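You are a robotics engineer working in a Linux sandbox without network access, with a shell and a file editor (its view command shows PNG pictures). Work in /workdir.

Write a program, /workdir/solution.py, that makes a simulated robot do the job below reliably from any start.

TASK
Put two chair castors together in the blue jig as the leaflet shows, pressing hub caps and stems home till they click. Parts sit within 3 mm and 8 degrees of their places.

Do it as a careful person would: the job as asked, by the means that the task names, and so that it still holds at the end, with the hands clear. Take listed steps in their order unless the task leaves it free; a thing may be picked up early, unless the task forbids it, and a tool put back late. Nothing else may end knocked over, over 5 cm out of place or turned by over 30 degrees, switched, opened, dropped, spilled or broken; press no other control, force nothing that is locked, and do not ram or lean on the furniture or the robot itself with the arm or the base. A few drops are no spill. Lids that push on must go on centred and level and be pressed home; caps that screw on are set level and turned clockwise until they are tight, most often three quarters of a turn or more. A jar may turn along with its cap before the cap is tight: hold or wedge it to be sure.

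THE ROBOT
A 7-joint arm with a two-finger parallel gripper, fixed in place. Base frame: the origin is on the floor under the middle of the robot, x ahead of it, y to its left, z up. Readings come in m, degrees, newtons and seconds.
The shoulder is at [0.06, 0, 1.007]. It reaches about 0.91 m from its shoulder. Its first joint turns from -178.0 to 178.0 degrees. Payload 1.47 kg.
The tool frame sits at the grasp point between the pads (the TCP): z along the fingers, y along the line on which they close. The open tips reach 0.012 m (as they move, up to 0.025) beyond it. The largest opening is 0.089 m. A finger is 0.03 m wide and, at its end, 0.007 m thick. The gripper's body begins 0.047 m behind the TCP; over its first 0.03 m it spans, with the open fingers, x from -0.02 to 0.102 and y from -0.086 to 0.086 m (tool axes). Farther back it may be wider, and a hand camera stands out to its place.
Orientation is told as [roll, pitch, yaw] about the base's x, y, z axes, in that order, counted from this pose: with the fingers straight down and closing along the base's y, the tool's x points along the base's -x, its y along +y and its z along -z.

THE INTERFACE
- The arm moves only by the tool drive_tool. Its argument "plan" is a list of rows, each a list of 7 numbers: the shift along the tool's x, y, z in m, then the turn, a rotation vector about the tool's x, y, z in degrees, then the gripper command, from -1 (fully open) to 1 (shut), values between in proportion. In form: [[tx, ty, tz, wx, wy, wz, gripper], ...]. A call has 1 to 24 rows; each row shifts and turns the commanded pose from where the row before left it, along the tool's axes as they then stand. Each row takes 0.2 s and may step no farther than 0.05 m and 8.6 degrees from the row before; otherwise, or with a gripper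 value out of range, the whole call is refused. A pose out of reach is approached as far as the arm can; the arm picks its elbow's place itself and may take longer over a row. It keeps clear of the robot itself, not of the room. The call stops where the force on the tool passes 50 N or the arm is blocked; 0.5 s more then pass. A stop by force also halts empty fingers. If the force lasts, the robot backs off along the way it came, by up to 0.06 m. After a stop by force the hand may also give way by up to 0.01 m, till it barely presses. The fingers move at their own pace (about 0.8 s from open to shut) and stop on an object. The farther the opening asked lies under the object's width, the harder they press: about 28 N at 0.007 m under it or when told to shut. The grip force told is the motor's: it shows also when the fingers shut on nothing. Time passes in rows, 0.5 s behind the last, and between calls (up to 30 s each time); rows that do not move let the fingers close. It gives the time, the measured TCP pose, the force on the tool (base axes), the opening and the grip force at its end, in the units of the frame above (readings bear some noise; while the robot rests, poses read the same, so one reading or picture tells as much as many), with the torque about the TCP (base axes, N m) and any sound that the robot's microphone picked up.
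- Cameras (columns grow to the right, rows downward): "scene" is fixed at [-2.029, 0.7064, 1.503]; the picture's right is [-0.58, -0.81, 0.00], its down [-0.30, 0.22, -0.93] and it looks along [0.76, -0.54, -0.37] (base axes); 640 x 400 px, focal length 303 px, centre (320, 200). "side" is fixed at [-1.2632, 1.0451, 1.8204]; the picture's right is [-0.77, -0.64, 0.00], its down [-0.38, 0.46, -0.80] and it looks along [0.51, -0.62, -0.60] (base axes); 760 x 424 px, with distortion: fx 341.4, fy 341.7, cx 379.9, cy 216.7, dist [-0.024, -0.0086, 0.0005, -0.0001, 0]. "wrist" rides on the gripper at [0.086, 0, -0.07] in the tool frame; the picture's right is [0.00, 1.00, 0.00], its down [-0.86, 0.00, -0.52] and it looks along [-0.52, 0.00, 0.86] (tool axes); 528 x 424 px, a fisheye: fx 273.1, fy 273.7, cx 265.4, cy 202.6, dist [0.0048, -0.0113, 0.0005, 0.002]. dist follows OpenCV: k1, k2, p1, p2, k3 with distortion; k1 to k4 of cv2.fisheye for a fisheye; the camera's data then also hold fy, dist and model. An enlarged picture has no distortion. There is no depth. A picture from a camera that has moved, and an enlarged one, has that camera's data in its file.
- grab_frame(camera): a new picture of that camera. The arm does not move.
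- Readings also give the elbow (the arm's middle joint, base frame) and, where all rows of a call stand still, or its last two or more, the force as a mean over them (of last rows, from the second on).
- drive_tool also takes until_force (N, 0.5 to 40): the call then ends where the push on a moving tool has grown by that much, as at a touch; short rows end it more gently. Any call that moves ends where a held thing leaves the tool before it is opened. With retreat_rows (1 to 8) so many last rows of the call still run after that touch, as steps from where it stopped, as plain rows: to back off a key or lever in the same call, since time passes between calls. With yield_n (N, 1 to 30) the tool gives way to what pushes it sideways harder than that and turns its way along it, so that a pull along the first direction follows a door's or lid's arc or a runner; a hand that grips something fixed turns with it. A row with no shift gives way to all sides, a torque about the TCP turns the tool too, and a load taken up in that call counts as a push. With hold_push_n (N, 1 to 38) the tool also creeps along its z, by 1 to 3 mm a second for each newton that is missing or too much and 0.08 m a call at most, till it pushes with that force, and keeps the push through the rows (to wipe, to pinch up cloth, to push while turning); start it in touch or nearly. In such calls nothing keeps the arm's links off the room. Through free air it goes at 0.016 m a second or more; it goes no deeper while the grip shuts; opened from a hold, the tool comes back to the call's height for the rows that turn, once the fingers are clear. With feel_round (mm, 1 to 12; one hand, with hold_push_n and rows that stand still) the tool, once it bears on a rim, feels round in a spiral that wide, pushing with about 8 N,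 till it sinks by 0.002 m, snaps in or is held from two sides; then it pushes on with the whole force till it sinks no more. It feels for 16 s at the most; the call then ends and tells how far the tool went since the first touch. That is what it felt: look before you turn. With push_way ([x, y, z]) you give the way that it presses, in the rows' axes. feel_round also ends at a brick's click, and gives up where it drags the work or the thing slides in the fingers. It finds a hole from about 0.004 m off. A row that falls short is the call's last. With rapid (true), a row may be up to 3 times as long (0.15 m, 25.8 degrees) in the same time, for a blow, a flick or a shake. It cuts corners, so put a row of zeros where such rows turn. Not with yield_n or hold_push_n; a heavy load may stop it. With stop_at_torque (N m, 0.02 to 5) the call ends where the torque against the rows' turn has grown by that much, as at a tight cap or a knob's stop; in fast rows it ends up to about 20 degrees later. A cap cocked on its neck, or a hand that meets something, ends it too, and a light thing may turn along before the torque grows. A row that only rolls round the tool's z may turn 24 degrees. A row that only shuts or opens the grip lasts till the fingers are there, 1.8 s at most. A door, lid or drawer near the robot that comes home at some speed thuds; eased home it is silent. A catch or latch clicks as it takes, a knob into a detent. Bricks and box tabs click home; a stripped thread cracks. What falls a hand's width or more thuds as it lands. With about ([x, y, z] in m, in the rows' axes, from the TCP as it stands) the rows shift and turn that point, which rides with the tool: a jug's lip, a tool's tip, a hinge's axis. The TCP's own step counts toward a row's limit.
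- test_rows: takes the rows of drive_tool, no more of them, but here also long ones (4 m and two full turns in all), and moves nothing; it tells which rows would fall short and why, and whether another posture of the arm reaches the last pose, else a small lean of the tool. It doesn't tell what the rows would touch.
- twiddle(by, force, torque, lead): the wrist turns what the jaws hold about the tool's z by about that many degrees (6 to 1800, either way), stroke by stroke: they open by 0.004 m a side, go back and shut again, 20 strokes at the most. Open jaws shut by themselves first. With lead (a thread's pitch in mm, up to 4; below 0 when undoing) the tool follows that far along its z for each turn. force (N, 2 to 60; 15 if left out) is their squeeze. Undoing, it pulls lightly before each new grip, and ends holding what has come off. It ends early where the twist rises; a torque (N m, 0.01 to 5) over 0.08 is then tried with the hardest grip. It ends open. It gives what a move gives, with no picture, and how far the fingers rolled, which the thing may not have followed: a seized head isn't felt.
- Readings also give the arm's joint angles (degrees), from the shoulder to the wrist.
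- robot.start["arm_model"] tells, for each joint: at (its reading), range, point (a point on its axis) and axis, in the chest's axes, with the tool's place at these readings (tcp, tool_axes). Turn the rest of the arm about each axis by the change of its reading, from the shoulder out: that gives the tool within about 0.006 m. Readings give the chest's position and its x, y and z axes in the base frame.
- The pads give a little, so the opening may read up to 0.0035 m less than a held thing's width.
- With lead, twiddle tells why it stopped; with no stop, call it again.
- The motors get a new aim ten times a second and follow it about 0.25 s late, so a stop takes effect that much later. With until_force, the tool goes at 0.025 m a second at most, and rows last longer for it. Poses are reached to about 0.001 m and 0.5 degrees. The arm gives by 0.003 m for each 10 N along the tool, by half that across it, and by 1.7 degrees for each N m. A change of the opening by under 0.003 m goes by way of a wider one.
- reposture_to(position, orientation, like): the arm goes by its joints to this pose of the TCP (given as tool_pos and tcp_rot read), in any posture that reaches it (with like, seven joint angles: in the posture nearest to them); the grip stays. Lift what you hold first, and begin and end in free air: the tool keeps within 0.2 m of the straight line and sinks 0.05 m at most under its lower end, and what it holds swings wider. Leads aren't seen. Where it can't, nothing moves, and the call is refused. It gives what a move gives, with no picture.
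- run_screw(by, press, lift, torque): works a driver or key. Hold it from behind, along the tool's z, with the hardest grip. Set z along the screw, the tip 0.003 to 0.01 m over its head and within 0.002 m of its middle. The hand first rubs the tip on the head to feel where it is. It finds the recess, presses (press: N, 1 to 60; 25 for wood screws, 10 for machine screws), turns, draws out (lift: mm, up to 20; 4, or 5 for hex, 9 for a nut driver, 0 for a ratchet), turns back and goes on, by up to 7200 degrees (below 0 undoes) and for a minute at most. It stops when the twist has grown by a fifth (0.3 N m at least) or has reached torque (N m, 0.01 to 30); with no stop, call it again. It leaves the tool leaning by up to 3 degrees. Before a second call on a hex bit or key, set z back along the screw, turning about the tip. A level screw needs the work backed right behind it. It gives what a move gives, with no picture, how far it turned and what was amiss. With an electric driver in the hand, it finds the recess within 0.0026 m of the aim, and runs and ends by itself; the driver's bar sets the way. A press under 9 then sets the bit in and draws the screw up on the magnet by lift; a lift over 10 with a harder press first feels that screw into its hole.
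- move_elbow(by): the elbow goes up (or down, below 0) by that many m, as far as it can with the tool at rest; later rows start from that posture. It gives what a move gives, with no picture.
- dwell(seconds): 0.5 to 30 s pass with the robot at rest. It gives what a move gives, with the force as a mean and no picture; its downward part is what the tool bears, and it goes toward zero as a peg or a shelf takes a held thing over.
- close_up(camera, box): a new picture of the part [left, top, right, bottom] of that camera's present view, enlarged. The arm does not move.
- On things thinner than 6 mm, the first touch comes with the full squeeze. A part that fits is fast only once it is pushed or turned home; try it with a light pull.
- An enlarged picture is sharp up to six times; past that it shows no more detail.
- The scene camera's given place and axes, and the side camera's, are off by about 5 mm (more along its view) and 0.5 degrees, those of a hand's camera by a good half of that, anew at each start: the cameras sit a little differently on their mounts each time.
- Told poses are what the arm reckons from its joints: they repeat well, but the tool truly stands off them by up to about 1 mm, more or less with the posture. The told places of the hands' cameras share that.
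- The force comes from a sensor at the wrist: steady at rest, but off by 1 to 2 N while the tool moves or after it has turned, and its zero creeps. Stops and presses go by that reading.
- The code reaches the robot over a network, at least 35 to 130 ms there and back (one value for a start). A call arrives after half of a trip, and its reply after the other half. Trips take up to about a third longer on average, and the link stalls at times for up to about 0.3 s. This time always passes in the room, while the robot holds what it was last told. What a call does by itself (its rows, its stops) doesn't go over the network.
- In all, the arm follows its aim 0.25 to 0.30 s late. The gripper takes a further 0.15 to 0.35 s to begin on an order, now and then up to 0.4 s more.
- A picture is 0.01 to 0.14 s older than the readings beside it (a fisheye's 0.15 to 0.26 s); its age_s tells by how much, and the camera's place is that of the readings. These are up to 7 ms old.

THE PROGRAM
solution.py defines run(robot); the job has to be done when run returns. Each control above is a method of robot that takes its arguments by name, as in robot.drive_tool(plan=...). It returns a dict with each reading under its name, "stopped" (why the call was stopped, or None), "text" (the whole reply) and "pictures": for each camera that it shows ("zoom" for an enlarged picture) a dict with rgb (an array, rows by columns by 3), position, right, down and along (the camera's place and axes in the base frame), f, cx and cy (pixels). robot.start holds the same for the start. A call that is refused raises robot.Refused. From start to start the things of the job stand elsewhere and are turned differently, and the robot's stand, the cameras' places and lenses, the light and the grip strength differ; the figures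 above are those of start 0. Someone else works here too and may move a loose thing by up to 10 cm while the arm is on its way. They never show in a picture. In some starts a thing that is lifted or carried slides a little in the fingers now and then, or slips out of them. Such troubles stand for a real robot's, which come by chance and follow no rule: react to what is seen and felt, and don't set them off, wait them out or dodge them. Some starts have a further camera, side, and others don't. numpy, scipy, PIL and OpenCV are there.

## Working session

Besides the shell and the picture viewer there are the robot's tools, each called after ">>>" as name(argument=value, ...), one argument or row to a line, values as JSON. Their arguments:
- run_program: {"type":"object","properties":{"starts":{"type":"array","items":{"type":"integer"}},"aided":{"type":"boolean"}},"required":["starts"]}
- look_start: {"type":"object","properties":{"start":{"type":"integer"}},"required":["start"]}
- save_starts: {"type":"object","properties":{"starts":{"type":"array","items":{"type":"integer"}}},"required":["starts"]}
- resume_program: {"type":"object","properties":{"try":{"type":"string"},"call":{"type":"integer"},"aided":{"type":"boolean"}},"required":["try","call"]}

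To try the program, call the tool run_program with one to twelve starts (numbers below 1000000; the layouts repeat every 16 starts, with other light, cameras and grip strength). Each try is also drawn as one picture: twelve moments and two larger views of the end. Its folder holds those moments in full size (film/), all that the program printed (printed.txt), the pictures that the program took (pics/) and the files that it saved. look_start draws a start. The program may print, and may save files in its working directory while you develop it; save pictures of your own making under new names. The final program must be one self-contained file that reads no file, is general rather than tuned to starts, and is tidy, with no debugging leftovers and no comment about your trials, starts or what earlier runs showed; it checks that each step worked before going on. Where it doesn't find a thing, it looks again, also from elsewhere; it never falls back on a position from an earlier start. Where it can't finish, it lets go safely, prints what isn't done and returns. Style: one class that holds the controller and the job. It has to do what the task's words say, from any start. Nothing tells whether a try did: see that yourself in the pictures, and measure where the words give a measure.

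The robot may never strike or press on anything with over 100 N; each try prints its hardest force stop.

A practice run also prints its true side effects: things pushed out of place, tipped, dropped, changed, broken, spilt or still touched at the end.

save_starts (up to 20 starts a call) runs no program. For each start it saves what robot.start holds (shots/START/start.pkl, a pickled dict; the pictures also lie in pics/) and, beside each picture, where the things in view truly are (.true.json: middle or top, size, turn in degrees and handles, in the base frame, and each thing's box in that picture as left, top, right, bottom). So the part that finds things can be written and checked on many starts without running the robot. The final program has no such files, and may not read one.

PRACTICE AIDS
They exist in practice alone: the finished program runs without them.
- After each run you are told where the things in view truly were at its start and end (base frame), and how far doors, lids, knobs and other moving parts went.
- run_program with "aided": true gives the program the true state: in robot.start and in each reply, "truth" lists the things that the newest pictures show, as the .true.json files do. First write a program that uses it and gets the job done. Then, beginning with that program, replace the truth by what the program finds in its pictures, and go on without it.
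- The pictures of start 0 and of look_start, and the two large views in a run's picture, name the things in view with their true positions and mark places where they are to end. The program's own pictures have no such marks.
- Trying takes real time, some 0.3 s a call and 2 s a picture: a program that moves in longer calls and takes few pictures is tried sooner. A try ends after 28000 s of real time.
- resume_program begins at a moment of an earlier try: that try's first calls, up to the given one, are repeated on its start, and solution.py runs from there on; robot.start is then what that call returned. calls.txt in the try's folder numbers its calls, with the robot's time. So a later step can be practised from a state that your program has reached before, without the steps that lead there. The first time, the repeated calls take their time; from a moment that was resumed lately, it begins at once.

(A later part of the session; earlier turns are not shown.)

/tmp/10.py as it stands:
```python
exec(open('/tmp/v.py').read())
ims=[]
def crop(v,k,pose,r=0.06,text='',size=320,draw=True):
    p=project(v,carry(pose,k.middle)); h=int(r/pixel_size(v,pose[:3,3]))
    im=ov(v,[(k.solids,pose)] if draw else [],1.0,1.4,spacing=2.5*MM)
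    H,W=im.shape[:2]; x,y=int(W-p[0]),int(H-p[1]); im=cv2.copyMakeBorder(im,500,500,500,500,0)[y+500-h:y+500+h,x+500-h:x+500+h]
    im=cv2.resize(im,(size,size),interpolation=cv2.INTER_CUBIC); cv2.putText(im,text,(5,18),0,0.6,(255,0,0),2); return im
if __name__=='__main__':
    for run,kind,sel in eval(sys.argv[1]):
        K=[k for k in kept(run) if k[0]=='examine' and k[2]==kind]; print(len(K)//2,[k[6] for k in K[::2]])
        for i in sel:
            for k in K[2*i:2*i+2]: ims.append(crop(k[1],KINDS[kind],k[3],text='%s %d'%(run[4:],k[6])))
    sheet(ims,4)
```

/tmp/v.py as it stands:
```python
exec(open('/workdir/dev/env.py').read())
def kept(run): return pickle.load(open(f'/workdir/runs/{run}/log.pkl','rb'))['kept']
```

```bash
cd /workdir && cut -c1-125 runs/041_start267/log.txt | sed -n 1,75p; echo ...; grep -n -A75 "^cap 1" runs/041_start267/log.txt | cut -c1-125 | head -90
```

```text
survey a0.72 a0.83 b0.75 b0.87 c0.83 c0.91 d0.87 d0.88 s0.72 s0.79 w0.75 w0.81 w0.81 w0.83 [-271.6 -228.5  301.9   76.5]
axle 1 t=71 call 42
   confirm axle [ 205.  -202.1  -16. ] q 0.92
   grip 10.0 tilt 0 open 12
   confirm axle [ 204.6 -202.3  -16. ] q 0.73
   take True gap 8.1
   hold [-0.1 -0.   0. ] [ 0.1 -0.2  0. ] q 0.87 gap 8.1
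   left 2.0 of 4 [-1.6, 0.6, 2.6]
   hold [-0. -0. -0.] [ 0.  -0.1 -0. ] q 0.90 gap 8.1
   left 2.3 of 4 [-0.9, -1.1, 1.8]
   hold [ 0. -0.  0.] [ 0.  0. -0.] q 0.89 gap 8.1
   left 3.8 of 4 [-0.1, -1.0, 5.1]
   hold [-0.  0. -0.] [-0.1 -0.   0. ] q 0.90 gap 8.1
   left 2.7 of 4 [-0.1, -0.9, 0.5]
   hold [ 0. -0.  0.] [ 0.1  0.1 -0. ] q 0.90 gap 8.1
   left 2.7 of 4 [-0.1, -0.9, 0.5]
   hold [-0.  0. -0.] [-0.  -0.1  0. ] q 0.89 gap 8.1
   left 2.3 of 4 [-0.1, -0.5, -0.2]
   hold [ 0. -0.  0.] [ 0.1  0.1 -0. ] q 0.91 gap 8.1
   left 2.3 of 4 [-0.1, -0.5, -0.2]
   hold [-0.  0. -0.] [-0. -0. -0.] q 0.90 gap 8.1
   left 0.1 of 4 [-0.4, 1.6, 0.4]
   proud 0.9 [-0.3 -0.5  0.9] m 0.84
axle 1 t=160 call 111
   confirm axle [-148.7   75.6  -16. ] q 0.91
   grip 5.0 tilt 9 open 12
   confirm axle [-148.6   75.6  -16. ] q 0.79
   take True gap 8.1
   test drop 0.00 [31, 31, 64, 64, 31]
   at [-149.2   77.6   68.3] gap 14.8
axle 2 t=185 call 127
axle 3 t=194 call 132
   examine axle [-136.9   58.7   -4. ] merit 0.56>0.68 tilt 98 low 0.0
   seek axle found 54s
   grip None
   turn -45.0 tilt 2 lay 63 up [ -0. -54.  84.]
   confirm axle [-136.4   58.1   -4. ] q 0.82
   take False gap 20.3
axle 4 t=284 call 170
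   examine axle [-136.8   58.    -4.6] merit 0.68>0.71 tilt 97 low 0.0
   grip None
   turn -43.9 tilt 1 lay 63 up [ -0. -54.  84.]
   confirm axle [-136.6   58.2   -4.6] q 0.80
   take False gap 14.5
axle 5 t=339 call 190
   examine axle [-136.7   58.    -4.6] merit 0.71>0.67 tilt 97 low 0.0
   grip None
   turn -42.8 tilt 1 lay 63 up [ -0. -54.  84.]
   confirm axle [-136.5   58.8   -4.6] q 0.80
   take False gap 13.6
axle 6 t=396 call 210
   examine axle [-136.7   58.1   -4.6] merit 0.67>0.70 tilt 97 low 0.0
   grip None
   turn -43.5 tilt 1 lay 63 up [ -0. -54.  84.]
   confirm axle [-136.7   58.9   -4.6] q 0.77
   take False gap 14.5
axle 7 t=450 call 230
   examine axle [-136.5   58.4   -4.3] merit 0.70>0.67 tilt 98 low 0.0
   grip None
   turn -42.8 tilt 2 lay 63 up [ -0. -54.  84.]
   confirm axle [-136.9   58.5   -4.3] q 0.76
   take False gap 14.5
axle 8 t=501 call 248
   examine axle [-136.6   57.9   -4.5] merit 0.67>0.73 tilt 98 low 0.0
   grip None
   turn -43.9 tilt 2 lay 63 up [ -0. -54.  84.]
   confirm axle [-136.5   59.2   -4.5] q 0.80
   take False gap 13.6
axle 9 t=554 call 266
   examine axle [-136.6   58.1   -4.2] merit 0.73>0.72 tilt 98 low 0.0
   grip None
   turn -45.0 tilt 2 lay 63 up [  0. -54.  84.]
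   confirm axle [-136.6   58.1   -4.2] q 0.83
   take False gap 20.0
axle 10 t=608 call 285
...
134:cap 1 t=1009 call 490
135-   confirm cap [ 110.1 -106.4  -16. ] q 0.97
136-   grip 10.0 tilt 0 open 12
137-   confirm cap [ 110.  -106.3  -16. ] q 0.93
138-   take True gap 21.5
139-   test drop 1.02 [43, 43, 53, 53, 82, 82, 82]
140-   at [-69.6   9.3  93.2] gap 27.5
141-   proud None [-0.4  0.2  5.9] m 0.13
142-cap 2 t=1048 call 518
143-   confirm cap [ 275.1 -228.4  -16. ] q 0.97
144-   grip 9.5 tilt 0 open 12
145-   confirm cap [ 274.8 -228.5  -16. ] q 0.87
146-   take True gap 22.0
147-   hold [0.  0.1 0.7] [-0.   0.3  0. ] q 0.89 gap 22.0
148-   left 10.9 of 7 [-0.4, 0.2, 0.7]
149-   hold [-0.  -0.   0.1] [ 0.  -0.4 -0. ] q 0.91 gap 22.0
150-   left 10.9 of 7 [-0.4, 0.2, 0.7]
151-   hold [-0.   0.  -0.1] [-0.  -0.3  0. ] q 0.90 gap 22.0
152-   left 11.0 of 7 [0.2, 0.1, 0.6]
153-   hold [-0. -0.  0.] [-0.  -0.3 -0. ] q 0.91 gap 22.0
154-   left 10.9 of 7 [0.2, 0.1, 0.6]
155-   hold [-0.  0. -0.] [-0.  -0.2 -0. ] q 0.90 gap 22.0
156-   left 11.1 of 7 [0.6, 0.1, 0.7]
157-   hold [-0.  0.  0.] [-0.  -0.1 -0. ] q 0.91 gap 22.0
158-   left 11.1 of 7 [0.6, 0.1, 0.7]
159-   hold [-0.  0. -0.] [-0.  -0.1  0. ] q 0.90 gap 22.0
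160-   left 10.9 of 7 [-0.1, -0.4, 0.9]
161-   hold [-0. -0.  0.] [ 0. -0. -0.] q 0.93 gap 22.0
162-   left 10.9 of 7 [-0.1, -0.4, 0.9]
163-   hold [-0. -0.  0.] [-0. -0. -0.] q 0.89 gap 22.0
164-   left 10.7 of 7 [-0.2, 0.2, 0.7]
165-   hold [-0.  0. -0.] [-0.  -0.1  0. ] q 0.89 gap 22.0
166-   left 10.7 of 7 [-0.2, 0.2, 0.7]
167-   hold [-0.  0. -0.] [-0. -0. -0.] q 0.88 gap 22.0
168-   left 10.9 of 7 [-0.1, 0.0, 0.5]
169-   hold [ 0. -0.  0.] [ 0.  0. -0.] q 0.91 gap 22.0
170-   left 10.9 of 7 [-0.1, 0.0, 0.5]
171-   laid down [ 200. -120.   -9.]
172-cap 3 t=1139 call 593
173-   confirm cap [ 200.7 -119.6  -16. ] q 0.97
174-   seek cap found 10s
175-   grip 10.0 tilt 0 open 12
176-   confirm cap [ 200.5 -119.3  -16. ] q 0.93
177-   take True gap 22.0
178-   hold [ 0.1  0.  -0.5] [-0.   0.5  0. ] q 0.76 gap 22.0
179-   left 12.3 of 7 [-0.2, 0.0, 0.7]
180-   hold [ 0.  -0.   0.1] [ 0.   0.3 -0. ] q 0.78 gap 22.0
181-   left 12.2 of 7 [-0.2, 0.0, 0.7]
182-   hold [0. 0. 0.] [-0.   0.2  0. ] q 0.75 gap 22.0
183-   left 12.2 of 7 [-0.1, 0.3, 1.0]
184-   hold [-0. -0.  0.] [ 0.  -0.4 -0. ] q 0.79 gap 22.0
185-   left 12.1 of 7 [-0.1, 0.3, 1.0]
186-   hold [-0.  0. -0.] [-0.  -0.2  0. ] q 0.75 gap 22.0
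187-   left 12.2 of 7 [0.2, -0.3, 0.8]
188-   hold [-0. -0. -0.] [ 0.  -0.2 -0. ] q 0.78 gap 22.0
189-   left 12.2 of 7 [0.2, -0.3, 0.8]
190-   hold [-0.  0. -0.] [-0.  -0.1  0. ] q 0.76 gap 22.0
191-   left 12.1 of 7 [0.8, 0.1, 1.2]
192-   hold [-0. -0. -0.] [ 0.  -0.1 -0. ] q 0.80 gap 22.0
193-   left 12.1 of 7 [0.8, 0.1, 1.2]
194-   hold [-0.  0. -0.] [-0. -0. -0.] q 0.74 gap 22.0
195-   left 12.1 of 7 [0.2, -0.1, 0.5]
196-   hold [-0.1 -0.   0. ] [-0.  -0.7 -0. ] q 0.79 gap 22.0
197-   left 12.1 of 7 [0.2, -0.1, 0.5]
198-   hold [-0.1  0.  -0. ] [-0.  -0.5  0. ] q 0.78 gap 22.0
199-   left 12.2 of 7 [0.1, 0.0, 1.3]
200-   hold [-0. -0. -0.] [-0.  -0.2 -0. ] q 0.79 gap 22.0
201-   left 12.2 of 7 [0.1, 0.0, 1.3]
202-   laid down [ 200.  -120.    -8.9]
203-cap 4 t=1234 call 669
204-   examine cap [ 200.1 -121.3  -16. ] merit 0.84>0.93 tilt 0 low 0.0
205-   seek cap found 15s
206-   grip 10.0 tilt 0 open 12
207-   confirm cap [ 199.6 -121.4  -16. ] q 0.92
208-   take True gap 22.0
209-   hold [0.1 0.  0. ] [-0.   0.5  0. ] q 0.82 gap 22.0
--
389:cap 10 t=1822 call 1143
390-   examine cap [ 241.6 -120.8  -16. ] merit 0.75>0.92 tilt 0 low 0.0
391-   seek cap found 15s
392-   grip 10.0 tilt 0 open 12
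393-   confirm cap [ 240.8 -120.9  -16. ] q 0.93
394-   take True gap 21.5
395-   hold [0.1 0.  0.3] [ 0.   0.5 -0. ] q 0.91 gap 21.5
396-   left 11.6 of 7 [-0.2, -0.2, 0.7]
397-   hold [-0. -0.  0.] [-0.  -0.2 -0. ] q 0.90 gap 21.5
398-   left 11.5 of 7 [-0.2, -0.2, 0.7]
399-   hold [-0. -0. -0.] [ 0. -0.  0.] q 0.90 gap 21.5
400-   left 11.5 of 7 [0.4, -0.2, 0.0]
401-   hold [-0. -0. -0.] [-0.  -0.4 -0. ] q 0.89 gap 21.5
```

```bash
cd /workdir && OMP_NUM_THREADS=1 python /tmp/10.py "[('041_start267','axle',[0,1])]" | tail -1; sed -e 's/J \[[^]]*\]//' runs/041_start267/spy.txt | awk '$1>=160 && $1<=170 || $1>=183 && $1<=190' | cut -c1-170; cat /tmp/33.py | head -30
```

```text
10 [160, 180, 200, 220, 239, 257, 275, 295, 313, 330]
161 drive_tool 24 {} t 270.0 [0.2366, 0.6419, 0.8702] [0.1, -1.4, -30.7] F [0.1, -1.1, -0.4] gap 0.08    
162 drive_tool 12 {} t 273.0 [0.219, 0.6391, 0.8697] [0.0, -2.5, 55.6] F [0.8, -1.4, -0.9] gap 0.08    
163 move_elbow 0 {} t 274.5 [0.2185, 0.64, 0.8696] [0.1, -2.4, 55.6] F [0.3, -1.2, -0.7] gap 0.08    
164 drive_tool 3 {} t 275.7 [0.2181, 0.6391, 0.8437] [0.0, -2.4, 55.6] F [0.4, -1.2, -0.7] gap 0.08    
166 drive_tool 1 {} t 277.4 [0.218, 0.6392, 0.8438] [0.0, -2.4, 55.3] F [0.5, -1.5, -0.8] gap 0.0203    
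167 drive_tool 5 {} t 279.0 [0.218, 0.6371, 0.7993] [0.0, -2.4, 55.8] F [0.4, -1.3, -0.4] gap 0.0203    
168 drive_tool 10 {'until_force': 5} t 281.4 [0.2186, 0.6381, 0.7723] [0.0, -2.3, 55.8] F [-0.2, -0.2, -0.4] gap 0.0203    stopped in row 9: the force on the tool changed
169 drive_tool 1 {} t 282.2 [0.2176, 0.6376, 0.7724] [0.0, -2.4, 55.9] F [0.1, 0.2, -0.2] gap 0.0203    
170 drive_tool 6 {} t 284.0 [0.2172, 0.638, 0.8432] [0.0, -2.4, 55.8] F [-0.1, -0.1, -0.5] gap 0.0203    
183 move_elbow 0 {} t 329.4 [0.2222, 0.6464, 0.8646] [0.2, -0.9, 55.3] F [0.1, 0.2, -0.4] gap 0.08    
184 drive_tool 3 {} t 330.6 [0.2228, 0.6465, 0.844] [0.0, -1.4, 55.8] F [-0.2, -0.1, 0.0] gap 0.08    
186 drive_tool 1 {} t 332.8 [0.2228, 0.6465, 0.844] [0.0, -1.4, 55.8] F [-0.3, -0.2, -0.1] gap 0.0145    
187 drive_tool 5 {} t 334.4 [0.2246, 0.6458, 0.7991] [0.0, -1.4, 55.8] F [0.1, -0.2, -0.1] gap 0.0145    
188 drive_tool 10 {'until_force': 5} t 336.7 [0.2232, 0.6466, 0.772] [0.0, -1.2, 55.8] F [-0.7, -0.7, 0.8] gap 0.0145    stopped in row 9: the force on the tool changed b
189 drive_tool 1 {} t 337.5 [0.2245, 0.6486, 0.7719] [0.0, -1.3, 55.8] F [-0.1, -0.6, 2.4] gap 0.0145    
190 drive_tool 6 {} t 339.3 [0.2247, 0.6486, 0.8432] [0.1, -1.4, 55.8] F [-0.6, -0.1, 0.1] gap 0.0145    
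exec(open('/tmp/12.py').read().split("if __name__")[0])
cv2.setNumThreads(1)
def plan(j,part):
    k=part.kind
    g=j.choose_turn(part,SimpleNamespace(ups=[]),j.surroundings(part))
    if g is None: print('None'); return
    tool=part.pose@inv(g.held); up=g.lean[2]@g.held[:3,:3]
    j.grip=g; j.gap=g.width; out=[]
    j.travel=lambda t,*a,**k: None; j.release=lambda: None
    def mv(t,**k): out.append(t); return {'stopped':1}
    j.move=mv; j.forget(part); j.lay_down(g.lean); t=shift(z=-10)@out[0]
    around=np.vstack([j.obstacles(),j.clutter])
    print(k.name,'tilt %.0f'%angle_between(part.pose[:3,2],Z),'merit %.0f'%g.merit,'w',g.width,'pick %.0f (%+.0f) rate %.0f bend %.0f'%(angle_between(tool[:3,2],-Z),np.degrees(np.arcsin(tool[2,0])),j.rate_hand(tool,[g.width,g.opening],j.surroundings(part)),j.wrist_bend(tool)),
      '| up',up*10,'raw %.0f unrest %.0f'%(angle_between(up,Z),k.unrest[UPS.query(up)[1]]),'| lay %.0f (%+.0f) rate %.0f bend %.0f fall %.0f'%(angle_between(t[:3,2],-Z),np.degrees(np.arcsin(t[2,0])),j.rate_hand(t,[g.width,g.opening],around),j.wrist_bend(t),(lowest(k,t@g.held)-j.table)/MM),flush=True)
    j.grip=None
if __name__=='__main__':
  for run,calls in eval(sys.argv[1]):
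    for call in calls:
        j,d=job(run,call); E=[x for x in d['kept'] if x[0]=='examine']; e=min(E[::2],key=lambda x:abs(x[6]-call)); k=KINDS[e[2]]
        part=SimpleNamespace(kind=k,pose=e[3]); j.parts=[p for p in j.parts if apart(p,part)>0.01]; j.overview=e[1]
        print(run[4:],call,end=' '); plan(j,part)
```

View /tmp/a.png

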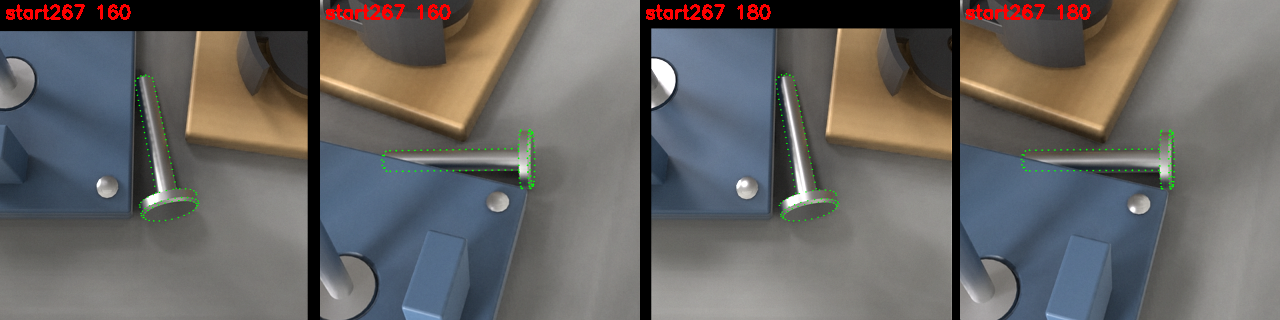

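```bash
cd /workdir && wc -l src/main.py && sed -n 1,420p src/main.py
```

```text
1545 src/main.py
"""Puts two twin-wheel chair castors together in the blue jig.

Everything is found with the wrist camera, by fitting the edges of simple solid models to
enlarged pictures. Poses are 4x4 matrices in the base frame, lengths are in metres except
in the model tables, and angles are in degrees.
"""
from contextlib import suppress
from itertools import product
from types import SimpleNamespace

import cv2
import numpy as np
from numpy.linalg import inv, norm
from scipy.spatial import KDTree
from scipy.spatial.transform import Rotation

MM = 0.001
X, Y, Z = np.eye(3)
DOWN = np.diag([-1.0, 1.0, -1.0])  # the tool's axes at roll, pitch and yaw zero


# ---------------------------------------------------------------- frames

def turn(vector):
    return Rotation.from_rotvec(np.asarray(vector, float), degrees=True).as_matrix()


def rotation_vector(axes):
    return Rotation.from_matrix(axes).as_rotvec(degrees=True)


def frame(origin=(0, 0, 0), axes=np.eye(3)):
    pose = np.eye(4)
    pose[:3, :3], pose[:3, 3] = axes, origin
    return pose


def shift(x=0.0, y=0.0, z=0.0):
    """A plain shift, given in mm."""
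    return frame(np.array([x, y, z]) * MM)


def spin(axis, angle):
    return frame(axes=turn(axis * angle))


def carry(pose, points):
    return np.asarray(points) @ pose[:3, :3].T + pose[:3, 3]


def nudged(pose, step):
    """A pose shifted (mm) and turned about its own origin (degrees), both in base axes."""
    return frame(pose[:3, 3] + step[:3] * MM, turn(step[3:]) @ pose[:3, :3])


def unit(vectors):
    return vectors / (norm(vectors, axis=-1, keepdims=True) + 1e-12)


def angle_between(a, b):
    return np.degrees(np.arccos(np.clip(unit(a) @ unit(b), -1, 1)))


def heading(vector):
    return np.degrees(np.arctan2(vector[1], vector[0]))


def tool_frame(position, angles):
    return frame(position, Rotation.from_euler("xyz", angles, degrees=True).as_matrix() @ DOWN)


def grid(reach, step, axes=(X, Y)):
    """Offsets on a square grid that reaches so far along two axes."""
    ticks = np.arange(-np.ceil(reach / step), np.ceil(reach / step) + 1) * step
    return (ticks[:, None, None] * axes[0] + ticks[:, None] * axes[1]).reshape(-1, 3)


# ---------------------------------------------------------------- solids (sizes in mm)

def box(low, high):
    low, high = np.array(low) * MM, np.array(high) * MM
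    return SimpleNamespace(pose=frame((low + high) / 2), half=np.abs(high - low) / 2, profile=None)


def lathe(profile, pose=np.eye(4), arc=None):
    """Solid of revolution about z; profile lists the (radius, z) corners of its section."""
    profile = np.array(profile, float)
    low = np.array([-profile[:, 0].max(), profile[:, 1].min()]) - 1
    size = np.array([profile[:, 0].max(), profile[:, 1].max()]) + 1 - low
    section = np.zeros(np.ceil(size[::-1] * 20).astype(int), np.uint8)
    for mirror in (1, -1):
        corners = np.round((profile * [mirror, 1] - low) * 20).astype(np.int32)
        cv2.fillPoly(section, [corners], 1)
    field = (cv2.distanceTransform(1 - section, cv2.DIST_L2, 5)
             - cv2.distanceTransform(section, cv2.DIST_L2, 5)) * MM / 20
    return SimpleNamespace(pose=pose, profile=profile * MM, field=field, low=low * MM,
                           arc=None if arc is None else np.radians(arc))


def ring(radius, pose):
    """A bare circle, for a rim or a seam that shows in pictures."""
    return lathe([(0, 0), (radius, 0), (0, 0.01)], pose)


def placed(solids, pose):
    return [SimpleNamespace(**{**vars(s), "pose": pose @ s.pose}) for s in solids]


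def distance(solids, points):
    """Distance of points from a set of solids, below zero inside them."""
    nearest = np.full(points.shape[:-1], np.inf)
    for s in solids:
        p = (points - s.pose[:3, 3]) @ s.pose[:3, :3]
        if s.profile is None:
            q = np.abs(p) - s.half
            d = norm(np.maximum(q, 0), axis=-1) + np.minimum(q.max(-1), 0)
        else:
            r = np.hypot(p[..., 0], p[..., 1])
            cell = (np.stack([r, p[..., 2]], -1) - s.low) * 20 / MM
            index = np.clip(np.round(cell), 0, np.array(s.field.shape[::-1]) - 1)
            d = s.field[index[..., 1].astype(int), index[..., 0].astype(int)]
            d = d + norm(cell - index, axis=-1) * MM / 20
            if s.arc is not None:
                beyond = np.abs(np.arctan2(p[..., 1], p[..., 0]) - s.arc.mean()) - np.ptp(s.arc) / 2
                d = np.where(beyond > 0, np.hypot(np.maximum(d, 0), r * beyond), d)
        nearest = np.minimum(nearest, d)
    return nearest


def edges_of(solid, eye, spacing):
    """Points and tangents on a solid's creases and on its outline as seen from eye."""
    lines, points, tangents = [], [], []
    if solid.profile is None:
        for k in range(3):
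            for a, b in ((1, 1), (1, -1), (-1, 1), (-1, -1)):
                lines.append([np.roll([end, a, b], k) * solid.half for end in (-1, 1)])
    else:
        eye = carry(inv(solid.pose), eye)
        first, last = (-np.pi, np.pi) if solid.arc is None else solid.arc
        for (r, z), (r2, z2) in zip(solid.profile, np.roll(solid.profile, -1, 0)):
            if r > 0:
                n = max(8, int(r * (last - first) / spacing))
                a = first + (np.arange(n) + 0.5) / n * (last - first)
                points.append(np.column_stack([r * np.cos(a), r * np.sin(a), np.full(n, z)]))
                tangents.append(np.column_stack([-np.sin(a), np.cos(a), np.zeros(n)]))
            if min(r, r2) > 0 and abs(z2 - z) > 2 * spacing:
                angles = [] if solid.arc is None else list(solid.arc)
                ratio = (r + (eye[2] - z) * (r2 - r) / (z2 - z)) / (np.hypot(*eye[:2]) + 1e-9)
                if abs(ratio) < 1 and z2 > z:
                    both = np.arctan2(eye[1], eye[0]) + np.array([-1, 1]) * np.arccos(ratio)
                    angles += [a for a in (both + np.pi) % (2 * np.pi) - np.pi if first <= a <= last]
                lines += [[np.array([q * np.cos(a), q * np.sin(a), h]) for q, h in ((r, z), (r2, z2))]
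                          for a in angles]
    for a, b in lines:
        n = int(norm(b - a) / spacing)
        points.append(a + (b - a) * ((np.arange(n) + 0.5) / max(n, 1))[:, None])
        tangents.append(np.tile(unit(b - a), (n, 1)))
    return carry(solid.pose, np.vstack(points)), np.vstack(tangents) @ solid.pose[:3, :3].T


def visible_edges(solids, eye, spacing, screens=()):
    """The edge points of solids that neither they nor the screens hide from eye."""
    points, tangents = (np.vstack(a) for a in zip(*(edges_of(s, eye, spacing) for s in solids)))
    for blockers, steps, depth in ((solids, np.r_[0, np.geomspace(0.4, 70, 40)], -0.12),
                                   (screens, np.arange(1, 90, 2), 0)):
        rays = points[:, None] + unit(eye - points)[:, None] * steps[:, None] * MM
        seen = distance(blockers, rays).min(1, initial=np.inf) > depth * MM
        points, tangents = points[seen], tangents[seen]
    return points, tangents


# ---------------------------------------------------------------- pictures

def make_view(picture, pose):
    """A picture with its lens and its camera's pose (x right, y down, z along the view)."""
    return SimpleNamespace(
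        rgb=picture.get("rgb"), pose=pose, maps={}, mask=1.0,
        focal=np.array([picture["f"], picture.get("fy", picture["f"])]),
        centre=np.array([picture["cx"], picture["cy"]]) - 0.5,
        fisheye=picture["dist"] if picture.get("model") == "fisheye" else None)


def project(view, points):
    p = (np.asarray(points) - view.pose[:3, 3]) @ view.pose[:3, :3]
    if view.fisheye is None:
        return p[..., :2] / np.maximum(p[..., 2:], 1e-3) * view.focal + view.centre
    r = np.hypot(p[..., 0], p[..., 1]) + 1e-12
    angle = np.arctan2(r, p[..., 2])
    bent = angle * np.polyval([*view.fisheye[::-1], 1], angle ** 2)
    return p[..., :2] * (bent / r)[..., None] * view.focal + view.centre


def in_picture(view, pixels, margin=0):
    return ((pixels > margin) & (pixels < np.array(view.rgb.shape[1::-1]) - 1 - margin)).all(-1)


def pixel_size(view, point):
    return (point - view.pose[:3, 3]) @ view.pose[:3, 2] / view.focal[0]


def sample(image, pixels):
    """Interpolated values of an image at any array of pixels, zero outside it."""
    flat = pixels.reshape(-1, 2)
    padded = np.zeros((len(flat) // 1024 + 1, 1024, 2), np.float32)
    padded.reshape(-1, 2)[:len(flat)] = flat
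    values = cv2.remap(image, padded, None, cv2.INTER_LINEAR)
    return values.reshape(-1, *image.shape[2:])[:len(flat)].reshape(pixels.shape[:-1] + image.shape[2:])


def log_colour(view, blur):
    """Brightness, redness and blueness of each pixel, on a log scale."""
    image = np.log(cv2.GaussianBlur(view.rgb.astype(np.float32), (0, 0), blur) + 12)
    grey = image.mean(-1, keepdims=True)
    return np.dstack([grey, (image - grey)[..., ::2]])


def edge_maps(view, blur):
    """Colour gradients, their noise level, and edge directions as doubled angles."""
    if blur not in view.maps:
        image = log_colour(view, blur)
        gx, gy = (cv2.Sobel(image, cv2.CV_32F, *d, ksize=1) / 2 for d in ((1, 0), (0, 1)))
        noise = max(np.median(np.sqrt((gx * gx + gy * gy).sum(-1))), 0.002 / blur)
        gx, gy = gx * view.mask, gy * view.mask
        xx, yy, xy = (gx * gx).sum(-1), (gy * gy).sum(-1), (gx * gy).sum(-1)
        ways = np.dstack([xx - yy, 2 * xy]) / (xx + yy + (3 * noise) ** 2)[..., None]
        view.maps[blur] = SimpleNamespace(gx=gx, gy=gy, noise=noise, ways=ways.astype(np.float32))
    return view.maps[blur]


def normals_at(view, points, tangents):
    pixels = project(view, points)
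    along = unit(project(view, points + tangents * 0.1 * MM) - pixels)
    return pixels, np.stack([-along[..., 1], along[..., 0]], -1)


def edge_score(view, points, tangents, shifts, blur):
    """For each shift of the model edges, how well the picture's edges lie along them (-1 to 1)."""
    middle = points + shifts.mean(0)
    dx, dy = (project(view, middle + tangents * 0.1 * MM) - project(view, middle)).T
    lengths = np.hypot(dx, dy) + 1e-9
    doubled = np.float32([dy ** 2 - dx ** 2, -2 * dx * dy] / lengths / (lengths.sum() + 1e-9)).T
    x, y, z = (np.add.outer(np.float32(shifts @ axis), np.float32((points - view.pose[:3, 3]) @ axis))
               for axis in view.pose[:3, :3].T * np.r_[view.focal, 1][:, None])
    pixels = np.dstack([x / z + np.float32(view.centre[0]), y / z + np.float32(view.centre[1])])
    return sample(edge_maps(view, blur).ways, pixels).reshape(len(shifts), -1) @ doubled.ravel()


def nearest_edges(view, points, tangents, reach):
    """Across each model edge point, the picture's edge: its pixel, normal and weight."""
    maps = edge_maps(view, 1.0)
    pixels, normals = normals_at(view, points, tangents)
    steps = np.arange(-reach - 0.5, reach + 0.6, 0.5)
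    strip = pixels[:, None] + normals[:, None] * steps[:, None]
    slope = 0
    for aside in (-1.5, 0, 1.5):
        at = strip + (normals[:, ::-1] * [aside, -aside])[:, None]
        slope = slope + sample(maps.gx, at) * normals[:, None, :1] + sample(maps.gy, at) * normals[:, None, 1:]
    strength = norm(slope, axis=-1) / 3 / maps.noise
    left, mid, right = strength[:, :-2], strength[:, 1:-1], strength[:, 2:]
    merit = np.sqrt(mid) * np.exp(-(steps[1:-1] / reach) ** 2) * ((mid > left) & (mid >= right))
    best = np.arange(len(points)), merit.argmax(1)
    left, mid, right = left[best], mid[best], right[best]
    offset = steps[1:-1][best[1]] + np.clip((left - right) / (left - 2 * mid + right - 1e-9), -1, 1) / 4
    weight = np.clip((mid - 1.5) / 3, 0, 1) * (merit[best] > 0) * in_picture(view, pixels, reach + 3)
    return pixels + normals * offset[:, None], normals, weight


def model_edges(view, solids, pose, screens=(), spacing=None):
    """A model's edges that show in a view, in the model's own frame."""
    back = inv(pose)
    spacing = spacing or max(0.6 * MM, 4 * pixel_size(view, pose[:3, 3]))
    points, tangents = visible_edges(solids, carry(back, view.pose[:3, 3]), spacing, placed(screens, back))
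    shown = in_picture(view, project(view, carry(pose, points)))
    return points[shown], tangents[shown]


def best_of(fits):
    """Of several pairs of a merit and a pose, the one with the highest merit."""
    return max(fits, key=lambda fit: fit[0])


def search(view, solids, poses, reach, screens=(), axes=(X, Y)):
    """The best match of a model, at one of several poses shifted up to reach along two axes."""
    size = pixel_size(view, poses[0][:3, 3])
    step = max(size * 1.5, reach / 20)
    blur = round(max(1.0, 0.7 * step / size), 1)
    shifts, best = grid(reach, step, axes), (-np.inf, None)
    for pose in poses:
        points, tangents = model_edges(view, solids, pose, screens, max(1.5 * MM, 5 * size))
        scores = edge_score(view, carry(pose, points), tangents @ pose[:3, :3].T, shifts, blur)
        if scores.max() > best[0]:
            best = (scores.max(), frame(shifts[scores.argmax()]) @ pose)
    return best[1]


def fit_edges(terms, slack, reaches=(6, 4, 2.5, 2), step=None):
    """Fits models to pictures. A term is (view, solids, screens, place), where place turns the
    unknowns into the model's pose; slack tells how far each unknown may be from zero.

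    Returns the unknowns and, for each term, the share of its edges that the picture bears out."""
    slack = np.maximum(np.array(slack, float), 1e-3)
    step = np.zeros(len(slack)) if step is None else step
    edges = [model_edges(view, solids, place(step), screens) for view, solids, screens, place in terms]

    def misses(step):
        return [((project(view, carry(place(step), points)) - pixels) * normals).sum(1)
                for (view, _, _, place), (points, _), (pixels, normals, _) in zip(terms, edges, found)]

    for reach in reaches:
        found = [nearest_edges(view, carry(place(step), points), tangents @ place(step)[:3, :3].T, reach)
                 for (view, _, _, place), (points, tangents) in zip(terms, edges)]
        weight = np.concatenate([f[2] for f in found])
        miss = np.concatenate(misses(step))
        slopes = np.column_stack([(np.concatenate(misses(step + d)) - miss) / 0.01
                                  for d in np.eye(len(step)) * 0.01])
        for _ in range(5):
            w = 0.1 * weight / (1 + (miss / (0.3 * reach)) ** 2) ** 2
            change = -np.linalg.solve(slopes.T * w @ slopes + np.diag(slack ** -2),
                                      slopes.T @ (w * miss) + step / slack ** 2)
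            step, miss = step + change, miss + slopes @ change
    return step, [np.sum(f[2] * (np.abs(m) < 1.2)) / max(len(m), 30) for f, m in zip(found, misses(step))]


def refine(view, solids, pose, slack, screens=(), reaches=(6, 4, 2.5, 2)):
    """A model's pose fitted to one picture, and how well it fits (0 to 1)."""
    step, (quality,) = fit_edges([(view, solids, screens, lambda s: nudged(pose, s))], slack, reaches)
    return nudged(pose, step), quality


# ---------------------------------------------------------------- the hand

OPEN = 89  # the widest opening, in mm
HAND_PATCH = np.s_[-30:, 200:330]  # where the hand's own grey shows in a wide view


def finger_tip(gap):
    """How far the finger tips stand beyond the TCP at an opening (both in mm)."""
    return np.sqrt(55 ** 2 - (gap / 2 - 9) ** 2) - 30


def pad_face(gap, side):
    end = finger_tip(gap) - 1.45
    return [box((-14.6, side * gap / 2, end - 37.25), (14.6, side * (gap / 2 + 0.01), end))]


def fingers(gap):
    tip = finger_tip(gap)
    return [box((-half, side * gap / 2, tip - top), (half, side * (gap / 2 + thick), tip - end))
            for side in (-1, 1)
            for half, thick, end, top in ((15, 7, 0, 12), (16, 12, 12, 36), (17, 22, 36, 75))]


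PALM = [box((-20, -86, -77), (102, 86, -47)), box((-50, -60, -260), (105, 60, -77))]


def outline_points(solids, spacing=2):
    return np.vstack([np.empty((0, 3))] + [edges_of(solid, X, spacing * MM)[0] for solid in solids])


PALM_POINTS = np.vstack([outline_points(PALM, 12), grid(1, 0.2) * [0.061, 0.086, 0] + [0.041, 0, -0.047]])


def corners(boxes):
    return np.vstack([carry(b.pose, np.array(list(product((-1, 1), repeat=3))) * b.half) for b in boxes])


def grip_command(gap):
    """The gripper command for an opening in mm; zero asks for the full squeeze."""
    return float(np.clip((44.4 - gap) / 44.6, -1, 1)) if gap else 1.0


# ---------------------------------------------------------------- the jig and the parts
# The jig's origin is the middle of its top; x runs along it and y from the posts to the backstops.

JIG_HEIGHT, BOARD_HEIGHT = 16, 12
CELL = 4 * MM  # of the map of what stands round the jig
STATIONS = [shift(-70, 10), shift(50, 10)]
STATION = [box((-12, 28.5, 0), (11, 39.8, 36)), box((2, -55.5, 0), (7.5, -48, 25)),
           box((30, -55.5, 0), (35.5, -48, 25)), ring(11.9, np.eye(4))]
MARKS = [*[ring(4, shift(x, y, 1.3)) for x in (-113, 113) for y in (-51, 51)],
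         *[solid for station in STATIONS for solid in placed(STATION, station)]]
JIG = [box((-121.6, -60, -JIG_HEIGHT), (121.6, 60, 0)), *MARKS]
JIG_POINTS = np.vstack([outline_points(JIG), grid(0.06, 0.003) * [2, 1, 1]])

ALONG_Y = spin(X, -90)
SOCKET = shift(19.1, 0, 5.5) @ ALONG_Y
AXLE = [lathe([(0, 0), (10.2, 0), (11, 0.8), (11, 4), (4, 4), (4, 56.6), (2.8, 57.8), (0, 57.8)])]
WHEEL = [lathe([(4.25, 0), (26, 0), (27.5, 1.5), (27.5, 16.5), (26, 18), (23, 18), (21, 16), (14, 16),
                (12, 18), (5.3, 18), (4.25, 17)])]
BODY = [lathe([(4.25, 0), (21, 0), (21, 5.8), (5.2, 5.8), (4.25, 4.8)]),
        lathe([(29, -8), (32.1, -8), (32.1, 18.8), (29, 18.8)], arc=(-40, 40)),
        lathe([(6.8, -57.8), (10.4, -57.8), (10.4, -30), (7.7, -27.2), (0, -27.2), (0, -38),
               (5.25, -38), (5.25, -56.4)], SOCKET),
        box((8.9, -28, 0.3), (28.9, 0, 5.5))]
DISC = [lathe([(4.25, 0), (15, 0), (15, 5), (5.3, 5), (4.25, 4)])]
CAP = [lathe([(5.3, 0), (11, 0), (11, 10.4), (9.5, 12), (0, 12), (0, 10), (4.2, 10), (4.2, 1.1)])]
STEM = [lathe([(0, -28), (4, -28), (5.55, -26.4), (5.55, -22.5), (5.55, -19.9), (5.55, -2.7), (8.1, -2.7),
               (8.1, 0), (5, 0), (5, 16.7), (3.8, 17.9), (0, 17.9)], ALONG_Y)]


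# ---------------------------------------------------------------- the kinds of part

def sphere(count):
    """Directions spread evenly all round."""
    z, angle = np.linspace(-1, 1, count), np.arange(count) * np.pi * (3 - np.sqrt(5))
    return np.column_stack([np.sqrt(1 - z ** 2) * np.cos(angle), np.sqrt(1 - z ** 2) * np.sin(angle), z])


UPS = KDTree(sphere(4000))


def unrest(heights):
    """For each of the UPS, how far from upright a part is with that side up, and is once it has toppled from there.

    heights tells for each how high the part's centre of mass then stands."""
    near = UPS.query(UPS.data, 25)[1]
    rest = near[np.arange(UPS.n), heights[near].argmin(1)]
    for _ in range(6):
        rest = rest[rest]
    tilts = angle_between(UPS.data, Z)
```

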